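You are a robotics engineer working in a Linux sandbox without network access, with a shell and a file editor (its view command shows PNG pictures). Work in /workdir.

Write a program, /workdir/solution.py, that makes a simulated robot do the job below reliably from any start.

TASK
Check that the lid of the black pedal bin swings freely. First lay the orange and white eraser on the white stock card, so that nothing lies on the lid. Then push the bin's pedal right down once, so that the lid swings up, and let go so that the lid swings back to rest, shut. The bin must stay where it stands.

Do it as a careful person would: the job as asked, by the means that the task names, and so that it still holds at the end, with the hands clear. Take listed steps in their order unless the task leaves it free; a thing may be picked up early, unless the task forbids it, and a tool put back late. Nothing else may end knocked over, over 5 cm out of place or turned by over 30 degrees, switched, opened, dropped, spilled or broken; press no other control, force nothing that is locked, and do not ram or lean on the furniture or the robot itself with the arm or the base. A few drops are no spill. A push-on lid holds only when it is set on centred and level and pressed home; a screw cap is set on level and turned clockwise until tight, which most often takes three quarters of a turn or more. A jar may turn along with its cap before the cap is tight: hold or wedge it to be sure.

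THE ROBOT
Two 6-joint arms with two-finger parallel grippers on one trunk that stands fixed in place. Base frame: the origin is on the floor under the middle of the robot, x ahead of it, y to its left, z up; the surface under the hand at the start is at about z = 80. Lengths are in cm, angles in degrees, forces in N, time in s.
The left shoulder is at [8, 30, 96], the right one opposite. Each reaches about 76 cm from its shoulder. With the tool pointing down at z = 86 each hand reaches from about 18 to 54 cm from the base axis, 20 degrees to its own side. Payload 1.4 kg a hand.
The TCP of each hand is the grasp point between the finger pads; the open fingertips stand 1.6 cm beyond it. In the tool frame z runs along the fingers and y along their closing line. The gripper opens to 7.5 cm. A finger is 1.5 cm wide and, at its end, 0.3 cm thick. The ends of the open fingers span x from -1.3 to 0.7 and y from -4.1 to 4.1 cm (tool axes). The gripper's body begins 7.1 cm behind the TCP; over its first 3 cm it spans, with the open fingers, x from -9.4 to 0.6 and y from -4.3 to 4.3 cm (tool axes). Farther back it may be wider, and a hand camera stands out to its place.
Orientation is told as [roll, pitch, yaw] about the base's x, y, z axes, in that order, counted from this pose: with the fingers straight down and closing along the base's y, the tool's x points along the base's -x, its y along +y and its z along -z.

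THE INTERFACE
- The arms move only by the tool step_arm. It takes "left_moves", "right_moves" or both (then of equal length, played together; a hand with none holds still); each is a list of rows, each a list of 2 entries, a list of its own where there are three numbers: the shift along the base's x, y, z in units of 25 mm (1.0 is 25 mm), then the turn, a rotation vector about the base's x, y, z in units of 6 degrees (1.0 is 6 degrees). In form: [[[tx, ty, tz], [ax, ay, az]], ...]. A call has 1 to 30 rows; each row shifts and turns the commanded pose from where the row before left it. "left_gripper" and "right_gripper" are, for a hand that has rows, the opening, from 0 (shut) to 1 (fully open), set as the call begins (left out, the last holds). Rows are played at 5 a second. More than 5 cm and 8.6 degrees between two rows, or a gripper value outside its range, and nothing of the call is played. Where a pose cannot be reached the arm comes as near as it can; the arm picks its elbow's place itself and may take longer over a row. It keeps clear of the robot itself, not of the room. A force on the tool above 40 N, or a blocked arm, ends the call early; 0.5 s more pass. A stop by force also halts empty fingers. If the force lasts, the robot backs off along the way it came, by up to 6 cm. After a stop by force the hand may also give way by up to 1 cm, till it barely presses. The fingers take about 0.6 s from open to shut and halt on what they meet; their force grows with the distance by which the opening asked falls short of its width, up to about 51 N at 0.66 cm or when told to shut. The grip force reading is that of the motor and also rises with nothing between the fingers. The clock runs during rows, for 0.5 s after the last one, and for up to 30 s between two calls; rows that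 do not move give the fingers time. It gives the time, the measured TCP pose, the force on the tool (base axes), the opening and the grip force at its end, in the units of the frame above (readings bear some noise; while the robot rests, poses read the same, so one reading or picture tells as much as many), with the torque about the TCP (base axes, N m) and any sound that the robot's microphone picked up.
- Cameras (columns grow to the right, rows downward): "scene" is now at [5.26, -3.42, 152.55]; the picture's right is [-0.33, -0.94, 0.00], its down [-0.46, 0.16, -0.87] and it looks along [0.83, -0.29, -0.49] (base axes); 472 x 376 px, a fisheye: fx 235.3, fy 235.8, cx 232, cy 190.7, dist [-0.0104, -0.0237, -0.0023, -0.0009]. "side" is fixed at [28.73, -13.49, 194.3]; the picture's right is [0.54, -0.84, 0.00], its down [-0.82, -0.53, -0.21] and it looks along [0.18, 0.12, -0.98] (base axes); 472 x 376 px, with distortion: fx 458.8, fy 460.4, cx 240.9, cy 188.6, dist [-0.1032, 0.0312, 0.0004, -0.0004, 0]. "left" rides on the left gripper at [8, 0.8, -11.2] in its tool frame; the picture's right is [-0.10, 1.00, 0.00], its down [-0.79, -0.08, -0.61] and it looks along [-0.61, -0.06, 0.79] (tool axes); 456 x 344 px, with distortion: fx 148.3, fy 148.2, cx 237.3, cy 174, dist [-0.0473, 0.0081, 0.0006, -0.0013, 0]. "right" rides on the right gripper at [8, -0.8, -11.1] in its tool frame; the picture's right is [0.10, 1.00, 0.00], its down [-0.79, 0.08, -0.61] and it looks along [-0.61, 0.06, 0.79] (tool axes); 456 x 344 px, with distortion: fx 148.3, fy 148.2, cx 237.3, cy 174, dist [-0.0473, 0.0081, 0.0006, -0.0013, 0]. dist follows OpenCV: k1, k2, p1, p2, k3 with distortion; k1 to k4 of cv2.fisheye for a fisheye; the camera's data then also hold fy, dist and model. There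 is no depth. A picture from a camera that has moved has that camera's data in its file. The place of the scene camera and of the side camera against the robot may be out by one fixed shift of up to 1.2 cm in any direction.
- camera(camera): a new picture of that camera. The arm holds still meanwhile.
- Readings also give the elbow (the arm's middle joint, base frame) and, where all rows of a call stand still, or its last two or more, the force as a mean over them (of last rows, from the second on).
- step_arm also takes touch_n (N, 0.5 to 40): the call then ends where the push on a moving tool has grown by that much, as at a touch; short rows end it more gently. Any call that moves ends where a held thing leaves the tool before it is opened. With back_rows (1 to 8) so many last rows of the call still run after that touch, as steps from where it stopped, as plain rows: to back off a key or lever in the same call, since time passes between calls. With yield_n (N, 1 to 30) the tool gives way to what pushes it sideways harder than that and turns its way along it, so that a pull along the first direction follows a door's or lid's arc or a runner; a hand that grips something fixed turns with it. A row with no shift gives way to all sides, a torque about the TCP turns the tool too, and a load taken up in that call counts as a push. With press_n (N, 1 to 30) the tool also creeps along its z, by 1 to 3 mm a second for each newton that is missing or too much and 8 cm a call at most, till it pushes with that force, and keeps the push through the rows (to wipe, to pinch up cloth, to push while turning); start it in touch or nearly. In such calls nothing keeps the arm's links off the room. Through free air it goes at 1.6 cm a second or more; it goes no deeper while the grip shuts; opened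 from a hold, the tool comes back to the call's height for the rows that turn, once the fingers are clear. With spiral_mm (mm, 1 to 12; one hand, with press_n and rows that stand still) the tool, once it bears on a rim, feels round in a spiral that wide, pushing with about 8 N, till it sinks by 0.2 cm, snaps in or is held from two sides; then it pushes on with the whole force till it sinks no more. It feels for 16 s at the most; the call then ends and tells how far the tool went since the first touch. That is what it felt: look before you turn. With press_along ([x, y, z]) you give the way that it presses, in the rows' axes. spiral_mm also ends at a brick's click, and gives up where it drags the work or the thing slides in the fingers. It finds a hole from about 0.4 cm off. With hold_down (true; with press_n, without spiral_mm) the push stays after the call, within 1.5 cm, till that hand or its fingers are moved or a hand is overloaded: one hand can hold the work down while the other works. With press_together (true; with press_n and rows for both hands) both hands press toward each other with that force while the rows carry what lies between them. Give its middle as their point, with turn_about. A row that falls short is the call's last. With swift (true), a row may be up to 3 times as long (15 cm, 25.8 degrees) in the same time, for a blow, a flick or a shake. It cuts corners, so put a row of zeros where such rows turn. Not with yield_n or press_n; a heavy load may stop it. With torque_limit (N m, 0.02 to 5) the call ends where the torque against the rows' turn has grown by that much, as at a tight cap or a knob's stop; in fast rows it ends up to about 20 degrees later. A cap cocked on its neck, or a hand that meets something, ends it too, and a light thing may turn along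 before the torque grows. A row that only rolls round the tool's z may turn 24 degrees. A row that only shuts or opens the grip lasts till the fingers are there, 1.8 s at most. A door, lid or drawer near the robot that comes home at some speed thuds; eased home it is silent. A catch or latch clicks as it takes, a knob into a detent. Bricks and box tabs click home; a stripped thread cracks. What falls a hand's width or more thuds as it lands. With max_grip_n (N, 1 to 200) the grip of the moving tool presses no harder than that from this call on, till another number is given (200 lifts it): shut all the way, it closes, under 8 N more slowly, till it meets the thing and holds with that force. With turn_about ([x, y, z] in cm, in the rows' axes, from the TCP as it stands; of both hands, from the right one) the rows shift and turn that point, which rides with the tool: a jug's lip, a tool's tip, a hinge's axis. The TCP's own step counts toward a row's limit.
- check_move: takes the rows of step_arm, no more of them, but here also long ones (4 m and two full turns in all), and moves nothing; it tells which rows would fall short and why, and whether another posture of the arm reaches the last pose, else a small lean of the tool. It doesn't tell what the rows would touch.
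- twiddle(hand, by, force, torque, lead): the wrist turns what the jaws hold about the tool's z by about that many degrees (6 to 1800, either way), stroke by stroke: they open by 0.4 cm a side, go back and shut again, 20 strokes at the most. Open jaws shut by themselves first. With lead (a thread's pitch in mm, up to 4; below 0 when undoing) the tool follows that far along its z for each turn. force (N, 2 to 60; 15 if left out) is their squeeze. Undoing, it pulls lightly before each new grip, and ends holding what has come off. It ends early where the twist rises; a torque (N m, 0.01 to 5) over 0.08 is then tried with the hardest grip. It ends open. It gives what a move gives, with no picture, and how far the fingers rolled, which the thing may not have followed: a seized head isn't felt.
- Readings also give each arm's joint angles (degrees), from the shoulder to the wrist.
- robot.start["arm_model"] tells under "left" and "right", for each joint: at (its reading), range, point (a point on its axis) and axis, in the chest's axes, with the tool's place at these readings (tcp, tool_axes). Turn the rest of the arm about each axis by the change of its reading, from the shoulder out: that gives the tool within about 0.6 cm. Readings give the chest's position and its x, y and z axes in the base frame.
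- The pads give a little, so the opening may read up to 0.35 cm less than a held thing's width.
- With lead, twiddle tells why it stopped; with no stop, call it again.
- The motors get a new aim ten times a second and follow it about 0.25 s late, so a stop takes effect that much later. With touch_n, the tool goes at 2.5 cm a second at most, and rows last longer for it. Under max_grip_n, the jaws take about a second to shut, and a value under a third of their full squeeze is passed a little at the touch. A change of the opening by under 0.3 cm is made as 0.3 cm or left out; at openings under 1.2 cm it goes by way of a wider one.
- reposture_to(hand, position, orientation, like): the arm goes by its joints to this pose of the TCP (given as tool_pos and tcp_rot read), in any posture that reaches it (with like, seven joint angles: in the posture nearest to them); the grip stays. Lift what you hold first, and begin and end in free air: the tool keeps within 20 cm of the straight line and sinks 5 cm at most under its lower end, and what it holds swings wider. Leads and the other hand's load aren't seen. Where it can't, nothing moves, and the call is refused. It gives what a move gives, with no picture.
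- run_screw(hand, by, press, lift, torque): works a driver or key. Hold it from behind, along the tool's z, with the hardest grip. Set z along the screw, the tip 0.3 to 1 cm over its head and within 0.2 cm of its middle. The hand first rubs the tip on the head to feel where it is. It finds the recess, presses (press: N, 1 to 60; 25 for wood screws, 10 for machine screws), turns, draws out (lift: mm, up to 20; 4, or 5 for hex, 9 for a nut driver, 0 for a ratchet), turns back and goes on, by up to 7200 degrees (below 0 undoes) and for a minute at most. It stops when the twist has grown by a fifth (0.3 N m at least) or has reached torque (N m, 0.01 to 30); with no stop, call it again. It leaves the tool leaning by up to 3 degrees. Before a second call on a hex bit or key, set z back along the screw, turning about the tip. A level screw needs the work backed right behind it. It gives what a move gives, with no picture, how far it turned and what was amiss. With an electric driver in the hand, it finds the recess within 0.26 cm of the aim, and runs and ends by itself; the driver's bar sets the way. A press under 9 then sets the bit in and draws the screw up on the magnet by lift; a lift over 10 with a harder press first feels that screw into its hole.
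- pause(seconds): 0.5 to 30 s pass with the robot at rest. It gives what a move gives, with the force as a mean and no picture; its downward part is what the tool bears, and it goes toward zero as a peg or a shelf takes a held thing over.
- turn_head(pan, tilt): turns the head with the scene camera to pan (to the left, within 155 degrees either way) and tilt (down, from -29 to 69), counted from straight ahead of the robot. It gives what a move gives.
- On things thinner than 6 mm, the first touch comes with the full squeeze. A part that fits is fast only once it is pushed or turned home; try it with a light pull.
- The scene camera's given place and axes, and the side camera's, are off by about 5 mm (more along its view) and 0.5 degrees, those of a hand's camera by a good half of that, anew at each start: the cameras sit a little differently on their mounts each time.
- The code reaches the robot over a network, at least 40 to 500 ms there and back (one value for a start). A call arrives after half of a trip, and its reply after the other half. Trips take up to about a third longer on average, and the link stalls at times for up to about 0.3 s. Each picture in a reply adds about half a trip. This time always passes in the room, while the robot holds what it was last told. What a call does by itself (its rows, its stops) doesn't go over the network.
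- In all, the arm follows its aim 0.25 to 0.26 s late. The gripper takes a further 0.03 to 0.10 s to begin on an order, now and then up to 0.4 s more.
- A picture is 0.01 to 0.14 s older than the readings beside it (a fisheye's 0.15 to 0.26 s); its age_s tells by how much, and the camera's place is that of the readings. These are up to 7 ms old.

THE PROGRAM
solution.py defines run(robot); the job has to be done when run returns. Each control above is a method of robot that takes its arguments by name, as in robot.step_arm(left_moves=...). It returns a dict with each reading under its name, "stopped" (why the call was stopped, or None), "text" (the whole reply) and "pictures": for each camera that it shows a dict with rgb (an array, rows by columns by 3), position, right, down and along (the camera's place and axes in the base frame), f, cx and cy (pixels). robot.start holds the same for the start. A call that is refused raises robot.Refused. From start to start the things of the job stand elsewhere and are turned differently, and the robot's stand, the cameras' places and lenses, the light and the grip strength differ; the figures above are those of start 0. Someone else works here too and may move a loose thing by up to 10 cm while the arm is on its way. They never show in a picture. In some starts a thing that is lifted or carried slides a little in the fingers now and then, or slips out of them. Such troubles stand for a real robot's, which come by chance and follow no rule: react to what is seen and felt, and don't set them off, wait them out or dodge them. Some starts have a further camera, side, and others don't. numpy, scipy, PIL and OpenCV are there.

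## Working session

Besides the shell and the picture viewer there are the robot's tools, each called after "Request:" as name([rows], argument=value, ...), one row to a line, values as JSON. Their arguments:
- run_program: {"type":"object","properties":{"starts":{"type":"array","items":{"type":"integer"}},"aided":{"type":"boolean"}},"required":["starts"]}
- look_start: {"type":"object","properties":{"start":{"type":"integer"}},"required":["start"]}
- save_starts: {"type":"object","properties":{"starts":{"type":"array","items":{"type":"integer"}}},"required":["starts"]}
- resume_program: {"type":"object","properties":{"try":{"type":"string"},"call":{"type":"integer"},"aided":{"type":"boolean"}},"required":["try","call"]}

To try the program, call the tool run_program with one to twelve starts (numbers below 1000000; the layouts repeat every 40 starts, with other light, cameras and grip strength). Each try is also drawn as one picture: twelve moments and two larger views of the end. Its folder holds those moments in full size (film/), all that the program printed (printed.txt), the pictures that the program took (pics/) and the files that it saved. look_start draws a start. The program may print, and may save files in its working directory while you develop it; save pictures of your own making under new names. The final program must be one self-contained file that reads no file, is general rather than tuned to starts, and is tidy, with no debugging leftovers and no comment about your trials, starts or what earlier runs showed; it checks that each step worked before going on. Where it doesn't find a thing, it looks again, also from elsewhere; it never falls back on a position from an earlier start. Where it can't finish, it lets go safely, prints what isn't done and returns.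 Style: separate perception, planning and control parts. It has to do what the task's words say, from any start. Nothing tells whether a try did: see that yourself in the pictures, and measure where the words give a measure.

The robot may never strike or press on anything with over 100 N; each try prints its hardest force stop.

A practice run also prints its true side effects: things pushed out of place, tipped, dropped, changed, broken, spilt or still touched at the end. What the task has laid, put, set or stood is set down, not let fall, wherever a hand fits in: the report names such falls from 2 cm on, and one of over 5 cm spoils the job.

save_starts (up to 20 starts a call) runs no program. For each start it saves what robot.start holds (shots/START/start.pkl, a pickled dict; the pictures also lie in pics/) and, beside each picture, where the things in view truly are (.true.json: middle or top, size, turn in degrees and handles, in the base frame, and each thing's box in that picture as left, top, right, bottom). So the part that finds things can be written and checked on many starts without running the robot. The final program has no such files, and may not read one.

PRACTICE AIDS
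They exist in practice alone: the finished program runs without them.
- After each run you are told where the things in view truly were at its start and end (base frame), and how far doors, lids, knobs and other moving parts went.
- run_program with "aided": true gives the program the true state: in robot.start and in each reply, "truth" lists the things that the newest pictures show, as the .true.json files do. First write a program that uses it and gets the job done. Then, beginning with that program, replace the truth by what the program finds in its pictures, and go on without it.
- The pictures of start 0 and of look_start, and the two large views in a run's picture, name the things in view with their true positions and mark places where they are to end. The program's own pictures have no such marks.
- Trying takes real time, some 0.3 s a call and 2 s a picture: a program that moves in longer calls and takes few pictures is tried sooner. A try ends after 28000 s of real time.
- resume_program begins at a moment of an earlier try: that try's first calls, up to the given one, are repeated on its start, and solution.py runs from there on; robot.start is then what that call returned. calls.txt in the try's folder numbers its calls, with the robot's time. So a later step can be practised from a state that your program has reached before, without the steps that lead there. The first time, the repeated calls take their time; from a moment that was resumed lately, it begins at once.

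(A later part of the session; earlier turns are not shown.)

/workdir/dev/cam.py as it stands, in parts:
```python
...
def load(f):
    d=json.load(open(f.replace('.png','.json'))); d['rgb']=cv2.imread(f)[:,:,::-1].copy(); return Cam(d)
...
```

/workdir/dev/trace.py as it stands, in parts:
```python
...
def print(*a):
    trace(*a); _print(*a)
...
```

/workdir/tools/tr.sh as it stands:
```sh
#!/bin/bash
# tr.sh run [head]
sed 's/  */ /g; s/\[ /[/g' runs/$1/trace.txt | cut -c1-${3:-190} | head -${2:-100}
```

Request:
run_program(starts=[68,69,80,83,87,89,92,93,94,97,99,103], aided=true)

```text
start 68: the program ran to its end; ended at 229 s after 134 calls; force stops 0; side effects: eraser tipped; eraser was dropped, not set down; picture: runs/024_start68/film.png
truly, at the start (base frame, cm): eraser middle [56.9, -7.1, 119.3], turned 173.0 degrees; stock card middle [42.8, 14.9, 80.0], turned 77.0 degrees; pedal middle [41.5, -10.0, 83.9], turned to -0.0 degrees (shut 0.0, open 6.0); sponge middle [63.0, 33.0, 81.6]; rubber stamp middle [63.0, -38.0, 83.9], turned -90.0 degrees; pedal bin middle [55.0, -10.0, 97.2], turned -90.0 degrees; spray bottle middle [62.5, 48.0, 93.5], turned -70.0 degrees; ink pad middle [72.0, -29.0, 80.8], turned -90.0 degrees; spray bottle trigger middle [61.2, 51.4, 102.5], turned to -0.0 degrees (shut 0.0, open 20.0); pedal bin lid middle [54.9, -10.0, 116.3], turned to -0.0 degrees (shut 0.0, open 94.0); microfibre cloth middle [81.2, 37.7, 81.9], its own corners [[85.3, 48.1, 80.3], [90.8, 35.3, 80.3], [73.9, 30.5, 80.3], [81.5, 43.3, 84.5]], 32% lying open; price card middle [80.3, 15.0, 84.4], turned -90.0 degrees; label roll middle [83.0, -29.0, 83.1], turned -90.0 degrees; print key middle [71.2, -61.6, 85.2], slid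 to -0.0 (shut 0.0, open 0.3)
truly, at the end (base frame, cm): eraser middle [76.2, -8.9, 80.6], turned -103.0 degrees; stock card middle [42.8, 14.9, 80.0], turned 77.0 degrees; pedal middle [41.6, -10.1, 83.9], turned to -0.0 degrees (shut 0.0, open 6.0); spray bottle trigger middle [61.2, 51.4, 102.5], turned to -0.0 degrees (shut 0.0, open 20.0); spray bottle middle [62.5, 48.0, 93.5], turned -70.0 degrees; sponge middle [63.0, 33.0, 81.6]; rubber stamp middle [63.0, -38.0, 83.9], turned -90.0 degrees; pedal bin middle [55.1, -10.1, 97.2], turned -90.0 degrees; pedal bin lid middle [54.9, -10.1, 116.3], turned to -0.0 degrees (shut 0.0, open 94.0); ink pad middle [72.0, -29.0, 80.8], turned -90.0 degrees
truly, parts that move: pedal turns from 0 (shut) to 6 (open) degrees: -0 at the start, -0 to -0 on the way, -0 at the end; spray bottle trigger turns from 0 (shut) to 20 (open) degrees: -0 at the start, -0 to -0 on the way, -0 at the end; pedal bin lid turns from 0 (shut) to 94 (open) degrees: -0 at the start, -0 to -0 on the way, -0 at the end; print key slides from 0 (shut) to 3 (open) mm: -0 at the start, -0 to -0 on the way, -0 at the end; label station lid turns from 0 (shut) to 105 (open) degrees: -0 at the start, -0 to -0 on the way, -0 at the end
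Trying again: the left arm stopped: stopped in row 6 (left hand): the arm was blocked (hand on something outside); the commanded pose is now the measured one.
Trying again: the right arm doesn't reach the eraser.
Trying again: the left arm doesn't reach the eraser.
Trying again: the eraser isn't to be seen.
Trying again: the eraser isn't to be seen.
Trying again: the eraser isn't to be seen.
Not done: lay the eraser on the card; push the pedal right down and let go; see the lid shut and the eraser in place (the eraser isn't to be seen).

start 69: the program ran to its end; ended at 198 s after 125 calls; force stops 0; side effects: none; picture: runs/024_start69/film.png
truly, at the start (base frame, cm): eraser middle [54.3, -9.1, 119.5], turned -130.0 degrees; stock card middle [48.8, 10.8, 80.0], turned -87.0 degrees; pedal middle [41.5, -10.0, 83.9], turned to -0.0 degrees (shut 0.0, open 6.0); sponge middle [63.0, 33.0, 81.6]; pedal bin middle [55.0, -10.0, 97.2], turned -90.0 degrees; rubber stamp middle [63.0, -38.0, 83.9], turned -90.0 degrees; spray bottle middle [62.5, 48.0, 93.5], turned -70.0 degrees; ink pad middle [72.0, -29.0, 80.8], turned -90.0 degrees; spray bottle trigger middle [61.2, 51.4, 102.5], turned to -0.0 degrees (shut 0.0, open 20.0); pedal bin lid middle [54.9, -10.0, 116.3], turned to -0.0 degrees (shut 0.0, open 94.0); microfibre cloth middle [81.2, 37.7, 81.9], its own corners [[85.3, 48.1, 80.3], [90.8, 35.3, 80.3], [73.9, 30.5, 80.3], [81.5, 43.3, 84.5]], 32% lying open; price card middle [80.3, 15.0, 84.4], turned -90.0 degrees; label roll middle [83.0, -29.0, 83.1], turned -90.0 degrees; print key middle [71.2, -61.6, 85.2], slid to -0.0 (shut 0.0, open 0.3)
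truly, at the end (base frame, cm): eraser middle [50.0, 11.6, 80.7], turned 103.0 degrees; stock card middle [49.6, 11.2, 80.0], turned -87.0 degrees; pedal middle [41.5, -10.0, 83.9], turned to -0.0 degrees (shut 0.0, open 6.0); spray bottle trigger middle [61.2, 51.4, 102.5], turned to -0.0 degrees (shut 0.0, open 20.0); spray bottle middle [62.5, 48.0, 93.5], turned -70.0 degrees; rubber stamp middle [63.0, -38.0, 83.9], turned -90.0 degrees; sponge middle [63.0, 33.0, 81.6]; pedal bin middle [55.0, -10.0, 97.2], turned -90.0 degrees; pedal bin lid middle [54.9, -10.0, 116.3], turned to -0.0 degrees (shut 0.0, open 94.0); ink pad middle [72.0, -29.0, 80.8], turned -90.0 degrees
truly, parts that move: pedal turns from 0 (shut) to 6 (open) degrees: -0 at the start, -0 to 6.5 on the way, -0 at the end; spray bottle trigger turns from 0 (shut) to 20 (open) degrees: -0 at the start, -0 to -0 on the way, -0 at the end; pedal bin lid turns from 0 (shut) to 94 (open) degrees: -0 at the start, -0 to 34.2 on the way, -0 at the end; print key slides from 0 (shut) to 3 (open) mm: -0 at the start, -0 to -0 on the way, -0 at the end
Done: the eraser lies on the card, and the lid swung up and fell shut again.

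start 80: the program ran to its end; ended at 162 s after 84 calls; force stops 0; side effects: none; picture: runs/024_start80/film.png
truly, at the start (base frame, cm): eraser middle [58.0, -8.6, 119.4], turned 155.0 degrees; stock card middle [57.1, 16.0, 80.0], turned -111.0 degrees; pedal middle [46.5, -10.0, 83.9], turned to -0.0 degrees (shut 0.0, open 6.0); pedal bin middle [60.0, -10.0, 97.2], turned -90.0 degrees; sponge middle [68.0, 33.0, 81.6]; rubber stamp middle [68.0, -38.0, 83.9], turned -90.0 degrees; spray bottle middle [67.5, 48.0, 93.5], turned -70.0 degrees; ink pad middle [77.0, -29.0, 80.8], turned -90.0 degrees; spray bottle trigger middle [66.2, 51.4, 102.5], turned to -0.0 degrees (shut 0.0, open 20.0); pedal bin lid middle [59.9, -10.0, 116.3], turned to -0.0 degrees (shut 0.0, open 94.0)
truly, at the end (base frame, cm): eraser middle [57.5, 15.8, 80.7], turned 165.0 degrees; stock card middle [57.0, 15.9, 80.0], turned -111.0 degrees; pedal middle [46.5, -10.0, 83.9], turned to -0.0 degrees (shut 0.0, open 6.0); spray bottle trigger middle [66.2, 51.4, 102.5], turned to -0.0 degrees (shut 0.0, open 20.0); spray bottle middle [67.5, 48.0, 93.5], turned -70.0 degrees; rubber stamp middle [68.0, -38.0, 83.9], turned -90.0 degrees; pedal bin middle [60.0, -10.0, 97.2], turned -90.0 degrees; sponge middle [68.0, 33.0, 81.6]; pedal bin lid middle [59.9, -10.0, 116.3], turned to -0.0 degrees (shut 0.0, open 94.0)
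truly, parts that move: pedal turns from 0 (shut) to 6 (open) degrees: -0 at the start, -0 to 6.5 on the way, -0 at the end; spray bottle trigger turns from 0 (shut) to 20 (open) degrees: -0 at the start, -0 to -0 on the way, -0 at the end; pedal bin lid turns from 0 (shut) to 94 (open) degrees: -0 at the start, -0 to 25.5 on the way, -0 at the end
Done: the eraser lies on the card, and the lid swung up and fell shut again.

start 83: the program ran to its end; ended at 144 s after 86 calls; force stops 0; side effects: none; picture: runs/024_start83/film.png
truly, at the start (base frame, cm): eraser middle [61.3, -7.9, 119.4], turned 156.0 degrees; stock card middle [49.5, 20.6, 80.0], turned -105.0 degrees; pedal middle [46.5, -5.0, 83.9], turned to -0.0 degrees (shut 0.0, open 6.0); rubber stamp middle [68.0, -33.0, 83.9], turned -90.0 degrees; sponge middle [68.0, 38.0, 81.6]; pedal bin middle [60.0, -5.0, 97.2], turned -90.0 degrees; spray bottle middle [67.5, 53.0, 93.5], turned -70.0 degrees; ink pad middle [77.0, -24.0, 80.8], turned -90.0 degrees; spray bottle trigger middle [66.2, 56.4, 102.5], turned to -0.0 degrees (shut 0.0, open 20.0); pedal bin lid middle [59.9, -5.0, 116.3], turned to -0.0 degrees (shut 0.0, open 94.0)
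truly, at the end (base frame, cm): eraser middle [49.1, 18.4, 80.7], turned 135.0 degrees; stock card middle [49.5, 20.6, 80.0], turned -105.0 degrees; pedal middle [46.5, -5.0, 83.9], turned to -0.0 degrees (shut 0.0, open 6.0); spray bottle trigger middle [66.2, 56.4, 102.5], turned to -0.0 degrees (shut 0.0, open 20.0); spray bottle middle [67.5, 53.0, 93.5], turned -70.0 degrees; sponge middle [68.0, 38.0, 81.6]; rubber stamp middle [68.0, -33.0, 83.9], turned -90.0 degrees
truly, parts that move: pedal turns from 0 (shut) to 6 (open) degrees: -0 at the start, -0 to 6.5 on the way, -0 at the end; spray bottle trigger turns from 0 (shut) to 20 (open) degrees: -0 at the start, -0 to -0 on the way, -0 at the end; pedal bin lid turns from 0 (shut) to 94 (open) degrees: -0 at the start, -0 to 28.2 on the way, -0 at the end
Done: the eraser lies on the card, and the lid swung up and fell shut again.

start 87: the program ran to its end; ended at 166 s after 103 calls; force stops 0; side effects: none; picture: runs/024_start87/film.png
truly, at the start (base frame, cm): eraser middle [57.8, -13.4, 119.4], turned 99.0 degrees; stock card middle [44.4, 4.0, 80.0], turned -26.0 degrees; pedal middle [41.5, -15.0, 83.9], turned to -0.0 degrees (shut 0.0, open 6.0); sponge middle [63.0, 28.0, 81.6]; spray bottle middle [62.5, 43.0, 93.5], turned -70.0 degrees; pedal bin middle [55.0, -15.0, 97.2], turned -90.0 degrees; spray bottle trigger middle [61.2, 46.4, 102.5], turned to -0.0 degrees (shut 0.0, open 20.0); rubber stamp middle [63.0, -43.0, 83.9], turned -90.0 degrees; pedal bin lid middle [54.9, -15.0, 116.3], turned to -0.0 degrees (shut 0.0, open 94.0); ink pad middle [72.0, -34.0, 80.8], turned -90.0 degrees; microfibre cloth middle [81.2, 32.7, 81.9], its own corners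 [[85.3, 43.1, 80.3], [90.8, 30.3, 80.3], [73.9, 25.5, 80.3], [81.5, 38.3, 84.5]], 32% lying open
truly, at the end (base frame, cm): eraser middle [45.0, 4.0, 80.7], turned 139.0 degrees; stock card middle [44.5, 4.6, 80.0], turned -26.0 degrees; pedal middle [41.5, -15.0, 83.9], turned to -0.0 degrees (shut 0.0, open 6.0); spray bottle trigger middle [61.2, 46.4, 102.5], turned to -0.0 degrees (shut 0.0, open 20.0); spray bottle middle [62.5, 43.0, 93.5], turned -70.0 degrees; pedal bin middle [55.0, -15.0, 97.2], turned -90.0 degrees; rubber stamp middle [63.0, -43.0, 83.9], turned -90.0 degrees; pedal bin lid middle [54.9, -15.0, 116.3], turned to -0.0 degrees (shut 0.0, open 94.0); sponge middle [63.0, 28.0, 81.6]; ink pad middle [72.0, -34.0, 80.8], turned -90.0 degrees
truly, parts that move: pedal turns from 0 (shut) to 6 (open) degrees: -0 at the start, -0 to 6.5 on the way, -0 at the end; spray bottle trigger turns from 0 (shut) to 20 (open) degrees: -0 at the start, -0 to -0 on the way, -0 at the end; pedal bin lid turns from 0 (shut) to 94 (open) degrees: -0 at the start, -0 to 49.3 on the way, -0 at the end
Trying again: the left arm doesn't reach the eraser.
Done: the eraser lies on the card, and the lid swung up and fell shut again.

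start 89: the program ran to its end; ended at 249 s after 159 calls; force stops 0; side effects: none; picture: runs/024_start89/film.png
truly, at the start (base frame, cm): eraser middle [61.7, -10.2, 119.5], turned 178.0 degrees; stock card middle [66.5, 15.3, 80.0], turned -88.0 degrees; pedal middle [46.5, -10.0, 83.9], turned to -0.0 degrees (shut 0.0, open 6.0); pedal bin middle [60.0, -10.0, 97.2], turned -90.0 degrees; sponge middle [68.0, 33.0, 81.6]; rubber stamp middle [68.0, -38.0, 83.9], turned -90.0 degrees; spray bottle middle [67.5, 48.0, 93.5], turned -70.0 degrees; ink pad middle [77.0, -29.0, 80.8], turned -90.0 degrees; spray bottle trigger middle [66.2, 51.4, 102.5], turned to -0.0 degrees (shut 0.0, open 20.0); pedal bin lid middle [59.9, -10.0, 116.3], turned to -0.0 degrees (shut 0.0, open 94.0)
truly, at the end (base frame, cm): eraser middle [67.1, 15.2, 80.7], turned 165.0 degrees; stock card middle [66.5, 15.3, 80.0], turned -88.0 degrees; pedal middle [46.5, -10.0, 83.9], turned to -0.0 degrees (shut 0.0, open 6.0); spray bottle trigger middle [66.2, 51.4, 102.5], turned to -0.0 degrees (shut 0.0, open 20.0); spray bottle middle [67.5, 48.0, 93.5], turned -70.0 degrees; rubber stamp middle [68.0, -38.0, 83.9], turned -90.0 degrees; sponge middle [68.0, 33.0, 81.6]; pedal bin middle [60.0, -10.0, 97.2], turned -90.0 degrees; pedal bin lid middle [59.9, -10.0, 116.3], turned to -0.0 degrees (shut 0.0, open 94.0)
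truly, parts that move: pedal turns from 0 (shut) to 6 (open) degrees: -0 at the start, -0 to 6.5 on the way, -0 at the end; spray bottle trigger turns from 0 (shut) to 20 (open) degrees: -0 at the start, -0 to -0 on the way, -0 at the end; pedal bin lid turns from 0 (shut) to 94 (open) degrees: -0 at the start, -0 to 32.4 on the way, -0 at the end
Done: the eraser lies on the card, and the lid swung up and fell shut again.

start 92: the program ran to its end; ended at 205 s after 110 calls; force stops 0; side effects: none; picture: runs/024_start92/film.png
truly, at the start (base frame, cm): eraser middle [61.6, -10.6, 119.5], turned 150.0 degrees; stock card middle [57.4, 9.2, 80.0], turned -102.0 degrees; pedal middle [46.5, -10.0, 83.9], turned to -0.0 degrees (shut 0.0, open 6.0); pedal bin middle [60.0, -10.0, 97.2], turned -90.0 degrees; sponge middle [68.0, 33.0, 81.6]; rubber stamp middle [68.0, -38.0, 83.9], turned -90.0 degrees; spray bottle middle [67.5, 48.0, 93.5], turned -70.0 degrees; ink pad middle [77.0, -29.0, 80.8], turned -90.0 degrees; spray bottle trigger middle [66.2, 51.4, 102.5], turned to -0.0 degrees (shut 0.0, open 20.0); pedal bin lid middle [59.9, -10.0, 116.3], turned to -0.0 degrees (shut 0.0, open 94.0)
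truly, at the end (base frame, cm): eraser middle [57.5, 11.3, 80.7], turned -162.0 degrees; stock card middle [57.8, 9.7, 80.0], turned -102.0 degrees; pedal middle [46.5, -10.0, 83.9], turned to -0.0 degrees (shut 0.0, open 6.0); spray bottle trigger middle [66.2, 51.4, 102.5], turned to -0.0 degrees (shut 0.0, open 20.0); spray bottle middle [67.5, 48.0, 93.5], turned -70.0 degrees; rubber stamp middle [68.0, -38.0, 83.9], turned -90.0 degrees; sponge middle [68.0, 33.0, 81.6]; pedal bin middle [60.0, -10.0, 97.2], turned -90.0 degrees; pedal bin lid middle [59.9, -10.0, 116.3], turned to -0.0 degrees (shut 0.0, open 94.0)
truly, parts that move: pedal turns from 0 (shut) to 6 (open) degrees: -0 at the start, -0 to 6.5 on the way, -0 at the end; spray bottle trigger turns from 0 (shut) to 20 (open) degrees: -0 at the start, -0 to -0 on the way, -0 at the end; pedal bin lid turns from 0 (shut) to 94 (open) degrees: -0 at the start, -0 to 34.6 on the way, -0 at the end
Trying again: the left arm doesn't reach the eraser.
Trying again: the fingers didn't get down beside the eraser.
Done: the eraser lies on the card, and the lid swung up and fell shut again.

start 93: the program ran to its end; ended at 196 s after 114 calls; force stops 0; side effects: none; picture: runs/024_start93/film.png
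truly, at the start (base frame, cm): eraser middle [63.9, -16.2, 119.3], turned 89.0 degrees; stock card middle [52.3, 9.7, 80.0], turned -130.0 degrees; pedal middle [46.5, -15.0, 83.9], turned to -0.0 degrees (shut 0.0, open 6.0); pedal bin middle [60.0, -15.0, 97.2], turned -90.0 degrees; sponge middle [68.0, 28.0, 81.6]; spray bottle middle [67.5, 43.0, 93.5], turned -70.0 degrees; rubber stamp middle [68.0, -43.0, 83.9], turned -90.0 degrees; spray bottle trigger middle [66.2, 46.4, 102.5], turned to -0.0 degrees (shut 0.0, open 20.0); ink pad middle [77.0, -34.0, 80.8], turned -90.0 degrees; pedal bin lid middle [59.9, -15.0, 116.3], turned to -0.0 degrees (shut 0.0, open 94.0)
truly, at the end (base frame, cm): eraser middle [53.6, 10.7, 80.7], turned 41.0 degrees; stock card middle [52.3, 9.7, 80.0], turned -130.0 degrees; pedal middle [46.5, -15.0, 83.9], turned to -0.0 degrees (shut 0.0, open 6.0); spray bottle trigger middle [66.2, 46.4, 102.5], turned to -0.0 degrees (shut 0.0, open 20.0); pedal bin middle [60.0, -15.0, 97.2], turned -90.0 degrees; spray bottle middle [67.5, 43.0, 93.5], turned -70.0 degrees; pedal bin lid middle [59.9, -15.0, 116.3], turned to -0.0 degrees (shut 0.0, open 94.0); rubber stamp middle [68.0, -43.0, 83.9], turned -90.0 degrees; sponge middle [68.0, 28.0, 81.6]
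truly, parts that move: pedal turns from 0 (shut) to 6 (open) degrees: -0 at the start, -0 to 6.5 on the way, -0 at the end; spray bottle trigger turns from 0 (shut) to 20 (open) degrees: -0 at the start, -0 to -0 on the way, -0 at the end; pedal bin lid turns from 0 (shut) to 94 (open) degrees: -0 at the start, -0 to 49.1 on the way, -0 at the end
Done: the eraser lies on the card, and the lid swung up and fell shut again.

start 94: the program ran to its end; ended at 215 s after 121 calls; force stops 0; side effects: none; picture: runs/024_start94/film.png
truly, at the start (base frame, cm): eraser middle [61.4, -10.2, 119.5], turned 14.0 degrees; stock card middle [62.2, 10.9, 80.0], turned 66.0 degrees; pedal middle [46.5, -10.0, 83.9], turned to -0.0 degrees (shut 0.0, open 6.0); pedal bin middle [60.0, -10.0, 97.2], turned -90.0 degrees; sponge middle [68.0, 33.0, 81.6]; rubber stamp middle [68.0, -38.0, 83.9], turned -90.0 degrees; spray bottle middle [67.5, 48.0, 93.5], turned -70.0 degrees; ink pad middle [77.0, -29.0, 80.8], turned -90.0 degrees; spray bottle trigger middle [66.2, 51.4, 102.5], turned to -0.0 degrees (shut 0.0, open 20.0); pedal bin lid middle [59.9, -10.0, 116.3], turned to -0.0 degrees (shut 0.0, open 94.0)
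truly, at the end (base frame, cm): eraser middle [62.2, 10.6, 80.7], turned -19.0 degrees; stock card middle [62.1, 10.7, 80.0], turned 66.0 degrees; pedal middle [46.5, -10.0, 83.9], turned to -0.0 degrees (shut 0.0, open 6.0); spray bottle middle [67.5, 48.0, 93.5], turned -70.0 degrees; rubber stamp middle [68.0, -38.0, 83.9], turned -90.0 degrees; sponge middle [68.0, 33.0, 81.6]; pedal bin middle [60.0, -10.0, 97.2], turned -90.0 degrees; pedal bin lid middle [59.9, -10.0, 116.3], turned to -0.0 degrees (shut 0.0, open 94.0)
truly, parts that move: pedal turns from 0 (shut) to 6 (open) degrees: -0 at the start, -0 to 6.5 on the way, -0 at the end; spray bottle trigger turns from 0 (shut) to 20 (open) degrees: -0 at the start, -0 to -0 on the way, -0 at the end; pedal bin lid turns from 0 (shut) to 94 (open) degrees: -0 at the start, -0 to 38 on the way, -0 at the end
Done: the eraser lies on the card, and the lid swung up and fell shut again.

start 97: the program ran to its end; ended at 193 s after 104 calls; force stops 0; side effects: none; picture: runs/024_start97/film.png
truly, at the start (base frame, cm): eraser middle [60.8, -3.0, 119.4], turned 42.0 degrees; stock card middle [51.1, 15.7, 80.0], turned 52.0 degrees; pedal middle [46.5, -5.0, 83.9], turned to -0.0 degrees (shut 0.0, open 6.0); rubber stamp middle [68.0, -33.0, 83.9], turned -90.0 degrees; sponge middle [68.0, 38.0, 81.6]; pedal bin middle [60.0, -5.0, 97.2], turned -90.0 degrees; spray bottle middle [67.5, 53.0, 93.5], turned -70.0 degrees; ink pad middle [77.0, -24.0, 80.8], turned -90.0 degrees; spray bottle trigger middle [66.2, 56.4, 102.5], turned to -0.0 degrees (shut 0.0, open 20.0); pedal bin lid middle [59.9, -5.0, 116.3], turned to -0.0 degrees (shut 0.0, open 94.0)
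truly, at the end (base frame, cm): eraser middle [52.1, 16.2, 80.7], turned 36.0 degrees; stock card middle [51.0, 15.6, 80.0], turned 52.0 degrees; pedal middle [46.5, -5.0, 83.9], turned to -0.0 degrees (shut 0.0, open 6.0); spray bottle trigger middle [66.2, 56.4, 102.5], turned to -0.0 degrees (shut 0.0, open 20.0); spray bottle middle [67.5, 53.0, 93.5], turned -70.0 degrees; sponge middle [68.0, 38.0, 81.6]; rubber stamp middle [68.0, -33.0, 83.9], turned -90.0 degrees
truly, parts that move: pedal turns from 0 (shut) to 6 (open) degrees: -0 at the start, -0 to 6.5 on the way, -0 at the end; spray bottle trigger turns from 0 (shut) to 20 (open) degrees: -0 at the start, -0 to -0 on the way, -0 at the end; pedal bin lid turns from 0 (shut) to 94 (open) degrees: -0 at the start, -0 to 31 on the way, -0 at the end
Trying again: the eraser isn't where it was.
Done: the eraser lies on the card, and the lid swung up and fell shut again.

start 99: the program ran to its end; ended at 142 s after 84 calls; force stops 0; side effects: none; picture: runs/024_start99/film.png
truly, at the start (base frame, cm): eraser middle [56.0, -1.1, 119.3], turned 6.0 degrees; stock card middle [36.3, 23.1, 80.0], turned 126.0 degrees; pedal middle [41.5, -5.0, 83.9], turned to -0.0 degrees (shut 0.0, open 6.0); rubber stamp middle [63.0, -33.0, 83.9], turned -90.0 degrees; sponge middle [63.0, 38.0, 81.6]; pedal bin middle [55.0, -5.0, 97.2], turned -90.0 degrees; spray bottle middle [62.5, 53.0, 93.5], turned -70.0 degrees; ink pad middle [72.0, -24.0, 80.8], turned -90.0 degrees; spray bottle trigger middle [61.2, 56.4, 102.5], turned to -0.0 degrees (shut 0.0, open 20.0); pedal bin lid middle [54.9, -5.0, 116.3], turned to -0.0 degrees (shut 0.0, open 94.0); print key middle [71.2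, -56.6, 85.2], slid to -0.0 (shut 0.0, open 0.3); price card middle [80.3, 20.0, 84.4], turned -90.0 degrees; clear key middle [71.2, -59.8, 85.2], slid to -0.0 (shut 0.0, open 0.3); microfibre cloth middle [81.2, 42.7, 81.9], its own corners [[85.3, 53.1, 80.3], [90.8, 40.3, 80.3], [73.9, 35.5, 80.3], [81.5, 48.3, 84.5]], 32% lying open; label roll middle [83.0, -24.0, 83.1], turned -90.0 degrees
truly, at the end (base frame, cm): eraser middle [36.8, 22.2, 80.7], turned -35.0 degrees; stock card middle [36.8, 22.3, 80.0], turned 125.0 degrees; pedal middle [41.5, -5.0, 83.9], turned to -0.0 degrees (shut 0.0, open 6.0); spray bottle trigger middle [61.2, 56.4, 102.5], turned to -0.0 degrees (shut 0.0, open 20.0); spray bottle middle [62.5, 53.0, 93.5], turned -70.0 degrees; rubber stamp middle [63.0, -33.0, 83.9], turned -90.0 degrees; sponge middle [63.0, 38.0, 81.6]; pedal bin middle [55.0, -5.0, 97.2], turned -90.0 degrees; pedal bin lid middle [54.9, -5.0, 116.3], turned to -0.0 degrees (shut 0.0, open 94.0)
truly, parts that move: pedal turns from 0 (shut) to 6 (open) degrees: -0 at the start, -0 to 6.5 on the way, -0 at the end; spray bottle trigger turns from 0 (shut) to 20 (open) degrees: -0 at the start, -0 to -0 on the way, -0 at the end; pedal bin lid turns from 0 (shut) to 94 (open) degrees: -0 at the start, -0 to 36.8 on the way, -0 at the end; print key slides from 0 (shut) to 3 (open) mm: -0 at the start, -0 to -0 on the way, -0 at the end; clear key slides from 0 (shut) to 3 (open) mm: -0 at the start, -0 to -0 on the way, -0 at the end
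Done: the eraser lies on the card, and the lid swung up and fell shut again.

start 103: the program ran to its end; ended at 147 s after 84 calls; force stops 0; side effects: none; picture: runs/024_start103/film.png
truly, at the start (base frame, cm): eraser middle [54.1, -9.7, 119.5], turned -20.0 degrees; stock card middle [44.2, 24.9, 80.0], turned 53.0 degrees; pedal middle [41.5, -10.0, 83.9], turned to -0.0 degrees (shut 0.0, open 6.0); sponge middle [63.0, 33.0, 81.6]; rubber stamp middle [63.0, -38.0, 83.9], turned -90.0 degrees; pedal bin middle [55.0, -10.0, 97.2], turned -90.0 degrees; spray bottle middle [62.5, 48.0, 93.5], turned -70.0 degrees; ink pad middle [72.0, -29.0, 80.8], turned -90.0 degrees; spray bottle trigger middle [61.2, 51.4, 102.5], turned to -0.0 degrees (shut 0.0, open 20.0); pedal bin lid middle [54.9, -10.0, 116.3], turned to -0.0 degrees (shut 0.0, open 94.0); microfibre cloth middle [81.2, 37.7, 81.9], its own corners [[85.3, 48.1, 80.3], [90.8, 35.3, 80.3], [73.9, 30.5, 80.3], [81.5, 43.3, 84.5]], 32% lying open; price card middle [80.3, 15.0, 84.4], turned -90.0 degrees; label roll middle [83.0, -29.0, 83.1], turned -90.0 degrees; print key middle [71.2, -61.6, 85.2], slid to -0.0 (shut 0.0, open 0.3)
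truly, at the end (base frame, cm): eraser middle [45.1, 24.2, 80.7], turned 11.0 degrees; stock card middle [44.3, 24.5, 80.0], turned 53.0 degrees; pedal middle [41.5, -10.0, 83.9], turned to -0.0 degrees (shut 0.0, open 6.0); spray bottle trigger middle [61.2, 51.4, 102.5], turned to -0.0 degrees (shut 0.0, open 20.0); spray bottle middle [62.5, 48.0, 93.5], turned -70.0 degrees; rubber stamp middle [63.0, -38.0, 83.9], turned -90.0 degrees; sponge middle [63.0, 33.0, 81.6]; pedal bin middle [55.0, -10.0, 97.2], turned -90.0 degrees; pedal bin lid middle [54.9, -10.0, 116.3], turned to -0.0 degrees (shut 0.0, open 94.0); ink pad middle [72.0, -29.0, 80.8], turned -90.0 degrees
truly, parts that move: pedal turns from 0 (shut) to 6 (open) degrees: -0 at the start, -0 to 6.5 on the way, -0 at the end; spray bottle trigger turns from 0 (shut) to 20 (open) degrees: -0 at the start, -0 to -0 on the way, -0 at the end; pedal bin lid turns from 0 (shut) to 94 (open) degrees: -0 at the start, -0 to 38.5 on the way, -0 at the end; print key slides from 0 (shut) to 3 (open) mm: -0 at the start, -0 to -0 on the way, -0 at the end
Done: the eraser lies on the card, and the lid swung up and fell shut again.
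```

```bash
cd /workdir; tools/tr.sh 024_start68 40 230; python3 - <<'E'
import pickle,numpy as np
M=pickle.load(open('runs/024_start68/moves.pkl','rb'))
for m in M[:30]:
    print(m['t'],m['side'],'aim',m['aim'][1].round(1),'pose',m['pose'][1].round(1),'F',m['force'].round(),m['rows'],m['er'] and m['er']['centre'],m['fn'][-4:])
E
```

```text
mounts {'left': [0.27, -0.16, -0.22], 'right': [-0.29, -0.15, 0.26]} False
 8.1 survey bin [54.9 -10.1 80. ] y-180 card [42.4 14.8 80. ] y78 er [56.8 -7. 119.3] y-6 E[56.9, -7.1, 119.3] y173.0 t4 C[42.8, 14.9] y77.0
 8.1 choose_grasp left c1.9 h-24 l83 a1.3 W [54.7 -7.2 119.5] skew -18
 8.1 orange_from_above 5.0/0.0 E[56.9, -7.1, 119.3] y173.0 t4
 16.9 look_at_lid bin turn [1.9 3. 0.2] er [57.1 -9.5 117. ] y-6 E[56.9, -7.1, 119.3] y173.0 t4
 16.9 orange_from_above 5.1/0.0 E[56.9, -7.1, 119.3] y173.0 t4
 20.1 look_at_eraser bin turn [1.8 3.2 0.2] er [57. -9.5 116.6] y-6 E[56.9, -7.1, 119.3] y173.0 t4
 22.8 look_at_eraser bin turn [1.8 3.2 0.2] er [57. -9.5 116.6] y-6 E[58.8, -8.0, 119.3] y179.0 t4
 28.2 orange_from_above 0.0/0.0 E[59.1, -8.5, 119.3] y-175.0 t4
 !! 30.6 stopped in row 6 (left hand): the arm was blocked (hand on something outside); the commanded pose is now the measured one None []
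 33.4 rise gap 7.5 E[59.1, -8.5, 119.3] y-175.0 t4
Trying again: the left arm stopped: stopped in row 6 (left hand): the arm was blocked (hand on something outside); the commanded pose is now the measured one.
 38.0 survey bin [55. -10.1 80. ] y-180 card [42.4 14.8 80. ] y78 er [59.5 -8.7 119.2] y2 E[59.1, -8.5, 119.3] y-175.0 t4 C[42.8, 14.9] y77.0
 38.0 choose_grasp right c10.6 h20 l74 a2.5 W SWEEP [56.8 -10. 120. ] skew 18
 38.0 orange_from_above 4.0/0.0 E[59.1, -8.5, 119.3] y-175.0 t4
 45.1 look_at_lid bin turn [0. 2.9 -0. ] er [60.6 -8.2 118. ] y1 E[59.1, -8.5, 119.3] y-175.0 t4
 45.1 orange_from_above 3.8/0.0 E[59.1, -8.5, 119.3] y-175.0 t4
 47.5 look_at_eraser bin turn [-1. 4.8 -0.1] er [60.6 -8.3 118.1] y1 E[59.1, -8.5, 119.3] y-175.0 t4
Trying again: the right arm doesn't reach the eraser.
 52.6 survey bin [54.9 -10.1 80. ] y-180 card [42.4 14.8 80. ] y78 er [59.5 -8.7 119.2] y2 E[59.1, -8.5, 119.3] y-175.0 t4 C[42.8, 14.9] y77.0
 52.6 choose_grasp left c24.0 h-25 l89 a2.1 W SWEEP [57.2 -10. 116.8] skew -27
 52.6 orange_from_above 4.1/0.0 E[59.1, -8.5, 119.3] y-175.0 t4
 58.9 look_at_lid bin turn [-0.7 3.9 0.2] er [60.3 -10.7 118.1] y2 E[59.1, -8.5, 119.3] y-175.0 t4
 58.9 orange_from_above 3.8/0.0 E[59.1, -8.5, 119.3] y-175.0 t4
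 61.4 look_at_eraser bin turn [-0.7 3.9 0.2] er [60.3 -10.7 118.1] y2 E[59.1, -8.5, 119.3] y-175.0 t4
 63.5 look_at_eraser bin turn [0.1 4.9 0.2] er [60.3 -10.4 118.8] y2 E[59.4, -8.6, 119.3] y-175.0 t4
 67.0 rise gap 7.5 E[59.4, -8.6, 119.3] y-175.0 t4
Trying again: the left arm doesn't reach the eraser.
 71.4 survey bin [55. -10.1 80. ] y180 card [42.4 14.8 80. ] y78 er [59.8 -8.8 119.2] y1 E[59.4, -8.6, 119.3] y-175.0 t4 C[42.8, 14.9] y77.0
 71.4 choose_grasp right c27.2 h19 l80 a2.6 W SWEEP [58.1 -9.7 119. ] skew 18
 71.4 orange_from_above 3.7/0.0 E[59.4, -8.6, 119.3] y-175.0 t4
 76.9 look_at_lid bin turn [-0.3 4.4 -0.1] er [61.3 -8.3 117.7] y1 E[59.4, -8.6, 119.3] y-175.0 t4
 76.9 orange_from_above 3.7/0.0 E[59.4, -8.6, 119.3] y-175.0 t4
 79.2 look_at_eraser bin turn [-0.6 4.4 0.1] er [61. -8.6 118. ] y1 E[59.4, -8.6, 119.3] y-175.0 t4
 81.5 look_at_eraser bin turn [-0.3 5.3 0.2] er [60.6 -9.1 118. ] y1 E[59.4, -8.6, 119.3] y-175.0 t4
 85.2 orange_from_above 0.0/0.0 E[59.4, -8.6, 119.3] y-175.0 t4
 94.9 land 0.30 free 0.3 [57.8 -10.54 119.33] lag[-0. 0.2 0.9] F[-4. -1. -4.] gap 7.5 E[59.4, -8.6, 119.3] y-175.0 t4
 94.9 straddle_eraser right c28.1 h19 l80 a2.6 W SWEEP [57.9 -10.5 119. ]
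 !! 100.5 None thud []
 100.5 sweep [58.22 -12.41 119.51] lag[-0.1 -0.2 0.2] F[0. -0. 1.] gap 7.5 E[76.2, -8.9, 80.6] y-103.0 t180
3.3 left aim [ 31.7  38.3 100. ] pose [31.8 38.3 99.9] F [4. 0. 3.] 10 [56.9, -7.1, 119.3] ['lay_eraser', 'find_things', 'withdraw', 'move']
5.8 right aim [ 31.7 -38.3 100. ] pose [ 31.7 -38.3 100. ] F [ 3. -1.  2.] 10 [56.9, -7.1, 119.3] ['lay_eraser', 'find_things', 'withdraw', 'move']
16.9 left aim [ 43.8   4.2 126.5] pose [ 43.7   4.6 126.4] F [-3.  3. -4.] 16 [56.9, -7.1, 119.3] ['lay_eraser', 'pick_up', 'travel', 'move']
20.1 left aim [ 48.5  -6.8 124.3] pose [ 48.4  -6.5 125. ] F [-4.  5. -5.] 6 [56.9, -7.1, 119.3] ['lay_eraser', 'pick_up', 'travel', 'move']
22.8 left aim [ 54.8  -9.7 119.1] pose [ 54.2  -9.4 121.9] F [-2.  3.  1.] 4 [58.8, -8.0, 119.3] ['lay_eraser', 'pick_up', 'travel', 'move']
25.4 left aim [ 55.4  -9.9 116.4] pose [ 55.2  -9.9 121.8] F [ 5. -5. 10.] 4 [59.1, -8.4, 119.3] ['lay_eraser', 'pick_up', 'steer', 'move']
26.8 left aim [ 55.1  -9.7 113.7] pose [ 55.3 -10.  121.6] F [-5.  6.  0.] 4 [59.1, -8.5, 119.3] ['lay_eraser', 'pick_up', 'steer', 'move']
28.2 left aim [ 54.6  -9.4 111.3] pose [ 55.2 -10.  121.4] F [-6.  5.  2.] 4 [59.1, -8.5, 119.3] ['lay_eraser', 'pick_up', 'steer', 'move']
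30.6 left aim [ 55.4  -9.9 122.1] pose [ 55.4  -9.9 122.1] F [-2.  1. -2.] 6 [59.1, -8.5, 119.3] ['lay_eraser', 'pick_up', 'straddle_eraser', 'move']
33.4 left aim [ 46.4  -6.  129.1] pose [ 46.7  -6.3 128. ] F [ 4. -3.  4.] 11 [59.1, -8.5, 119.3] ['lay_eraser', 'pick_up', 'rise', 'move']
38.0 left aim [ 31.7  38.3 100. ] pose [31.7 38.6 99.2] F [-1. -0. -0.] 20 [59.1, -8.5, 119.3] ['find_things', 'withdraw', 'travel', 'move']
45.1 right aim [ 42.3 -17.3 127. ] pose [ 41.9 -17.4 126.3] F [-2. -3. -7.] 13 [59.1, -8.5, 119.3] ['lay_eraser', 'pick_up', 'travel', 'move']
47.5 right aim [ 48.6 -12.8 125.8] pose [ 48.2 -13.2 125.6] F [-6. -3. -9.] 4 [59.1, -8.5, 119.3] ['lay_eraser', 'pick_up', 'travel', 'move']
52.6 right aim [ 31.7 -38.3 100. ] pose [ 31.6 -38.1 100.4] F [ 2. -1.  3.] 18 [59.1, -8.5, 119.3] ['find_things', 'withdraw', 'travel', 'move']
58.9 left aim [ 44.8   4.1 123.8] pose [ 44.4   4.4 122.6] F [-4.  3. -4.] 16 [59.1, -8.5, 119.3] ['lay_eraser', 'pick_up', 'travel', 'move']
61.4 left aim [ 49.8  -4.  125.5] pose [ 49.9  -3.5 125.1] F [-2.  3. -3.] 5 [59.1, -8.5, 119.3] ['lay_eraser', 'pick_up', 'travel', 'move']
63.5 left aim [ 56.1  -8.3 120.7] pose [ 55.9  -8.  121.8] F [-10.   7.  -8.] 4 [59.4, -8.6, 119.3] ['lay_eraser', 'pick_up', 'travel', 'move']
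67.0 left aim [ 47.7  -2.5 128.8] pose [ 48.2  -2.8 127.8] F [ 5. -2.  4.] 11 [59.4, -8.6, 119.3] ['lay_eraser', 'pick_up', 'rise', 'move']
71.4 left aim [ 31.7  38.3 100. ] pose [31.8 37.9 99.4] F [-1. -1. -1.] 19 [59.4, -8.6, 119.3] ['find_things', 'withdraw', 'travel', 'move']
76.9 right aim [ 38.6 -16.2 126. ] pose [ 38.4 -16.3 125.7] F [-0. -2. -2.] 13 [59.4, -8.6, 119.3] ['lay_eraser', 'pick_up', 'travel', 'move']
79.2 right aim [ 46.6 -13.6 125.7] pose [ 46.4 -13.9 125.6] F [1. 2. 3.] 4 [59.4, -8.6, 119.3] ['lay_eraser', 'pick_up', 'travel', 'move']
81.5 right aim [ 55.3 -10.9 121.2] pose [ 54.7 -11.  121.2] F [-4. -2. -4.] 5 [59.4, -8.6, 119.3] ['lay_eraser', 'pick_up', 'travel', 'move']
83.2 right aim [ 55.6 -11.4 121.2] pose [ 55.2 -11.4 121.4] F [-4. -1. -2.] 2 [59.4, -8.6, 119.3] ['lay_eraser', 'pick_up', 'steer', 'move']
84.2 right aim [ 55.4 -11.5 121. ] pose [ 55.4 -11.3 120.4] F [-1. -0. -2.] 2 [59.4, -8.6, 119.3] ['lay_eraser', 'pick_up', 'steer', 'move']
85.2 right aim [ 54.9 -11.7 121.8] pose [ 55.  -11.5 121.3] F [-4. -1. -6.] 2 [59.4, -8.6, 119.3] ['lay_eraser', 'pick_up', 'steer', 'move']
87.1 right aim [ 57.8 -10.7 120.6] pose [ 57.5 -10.6 121. ] F [-4. -1. -2.] 6 [59.4, -8.6, 119.3] ['lay_eraser', 'pick_up', 'straddle_eraser', 'move']
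88.1 right aim [ 57.8 -10.7 120.2] pose [ 57.8 -10.5 119.5] F [ 0.  1. -1.] 2 [59.4, -8.6, 119.3] ['straddle_eraser', 'land', 'nudge', 'move']
89.0 right aim [ 57.8 -10.7 119.8] pose [ 57.9 -10.5 119.5] F [5. 3. 5.] 2 [59.4, -8.6, 119.3] ['straddle_eraser', 'land', 'nudge', 'move']
90.0 right aim [ 57.8 -10.7 119.4] pose [ 57.9 -10.5 119.4] F [-1.  1. -1.] 2 [59.4, -8.6, 119.3] ['straddle_eraser', 'land', 'nudge', 'move']
91.0 right aim [ 57.8 -10.7 119. ] pose [ 58.1 -10.4 119.4] F [7. 3. 7.] 2 [59.4, -8.6, 119.3] ['straddle_eraser', 'land', 'nudge', 'move']
```

View /workdir/runs/024_start68/film.png

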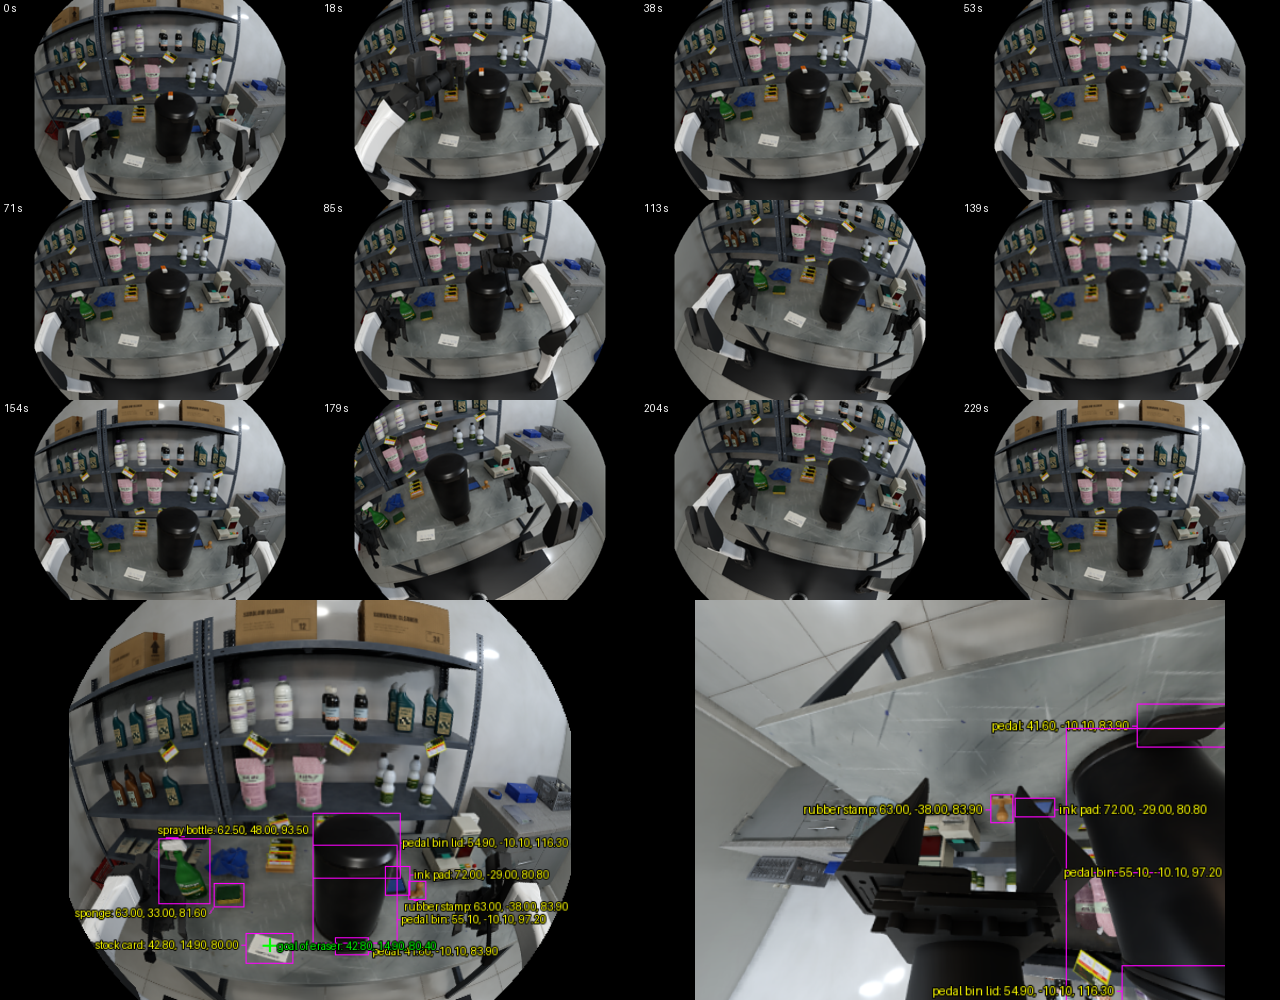

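```bash
cd /workdir; cat tools/env.py; ls tools
```

```text
import os; os.environ['OMP_NUM_THREADS']=os.environ['OPENBLAS_NUM_THREADS']='1'
import sys,pickle,glob,time,json; sys.path[:0]=['dev','tools']
for f in ['src/a_geometry.py']+sorted(glob.glob('src/b_*.py'))+['src/c_planning.py','src/c_planning2.py']: exec(compile(open(f).read(),f,'exec'))
np.set_printoptions(precision=2,suppress=True,linewidth=170)
def logs(pat,cam=None,tag=None):
    for f in sorted(glob.glob(f'runs/{pat}/log.pkl')):
        for i,l in enumerate(pickle.load(open(f,'rb'))):
            if 'hands' in l and (cam is None or l['cam'] in cam) and (tag is None or l['tag'] in tag): l['id']=f.split('/')[1]+f':{i}'; yield l
def unflat(x):
    if isinstance(x,list): return [unflat(y) for y in x]
    if isinstance(x,tuple): return Pose(*x[1:]) if x[0]=='P' else Hold(*x[1:]) if x[0]=='H' else Scene(*map(unflat,x[1:]))
    return x
def view_of(l):
    B=[h[3] for h in l['hands'].values()]
    for p,R,gap,_ in l['hands'].values(): B.append(ArmModel.finger_balls(Pose(p,R),gap))
    v=View(l['pic'],(np.vstack([b[0] for b in B]),np.concatenate([b[1] for b in B])))
    return v.shifted(v.pose.R@l.get('mounts',{}).get(l['cam'],np.zeros(3)))
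def true_scene(t):
    b=t['pedal bin']['centre']; B=upright([b[0],b[1],80],t['pedal bin']['yaw']-90); e=t['eraser']; c=t['stock card']; p=np.array(e['centre'])
    return Scene(B,upright(c['centre'],c['yaw']),eraser_on_lid(B,p,e['yaw']+180) if p[2]>100 else eraser_on_table(p,e['yaw']+180))
def draw(l,v,items,sc=2,box=None,g=0.6,text=''):
    rgb=l['pic']['rgb']; x0,y0,x1,y1=box or (0,0,rgb.shape[1],rgb.shape[0])
    pad=cv2.copyMakeBorder((rgb*(0.6+0.4*v.open[...,None])).astype(np.uint8),200,200,200,200,0)
    im=cv2.resize((255*(pad[y0+200:y1+200,x0+200:x1+200,::-1]/255.)**g).astype(np.uint8),None,fx=sc,fy=sc,interpolation=cv2.INTER_CUBIC)
    for solids,pose,col in items:
        if pose is None: continue
        for u in (Outline.of(solids,pose,v).in_picture(v,pose)[0]-[x0,y0]+0.5)*sc-0.5:
            if np.abs(u).max()<4000: cv2.circle(im,tuple(int(round(a*8)) for a in u),8,col,-1,cv2.LINE_AA,3)
    cv2.putText(im,text or l['id'],(3,12),0,0.45,(0,255,255),1)
    return im
def sheet(ims,nc,out='view/g.png'):
    H=max(i.shape[0] for i in ims);W=max(i.shape[1] for i in ims)
    ims=[cv2.copyMakeBorder(i,0,H-i.shape[0],0,W-i.shape[1],0) for i in ims]
    while len(ims)%nc: ims.append(ims[0]*0)
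    cv2.imwrite(out,np.vstack([np.hstack(ims[i:i+nc]) for i in range(0,len(ims),nc)]))
build.sh
calib.py
ed.py
env.py
grid.py
mont.py
ov.py
p1.py
p2.py
p3.py
p4.py
q1.py
q2.py
reach.py
replay.py
summ.py
t1.py
t2.py
t3.py
t4.py
t5.py
t6.py
t7.py
tr.sh
x1.py
x2.py
x3.py
x4.py
y1.py
y2.py
y3.py
y4.py
y5.py
y6.py
y7.py
z1.py
z2.py
z3.py
z4.py
```

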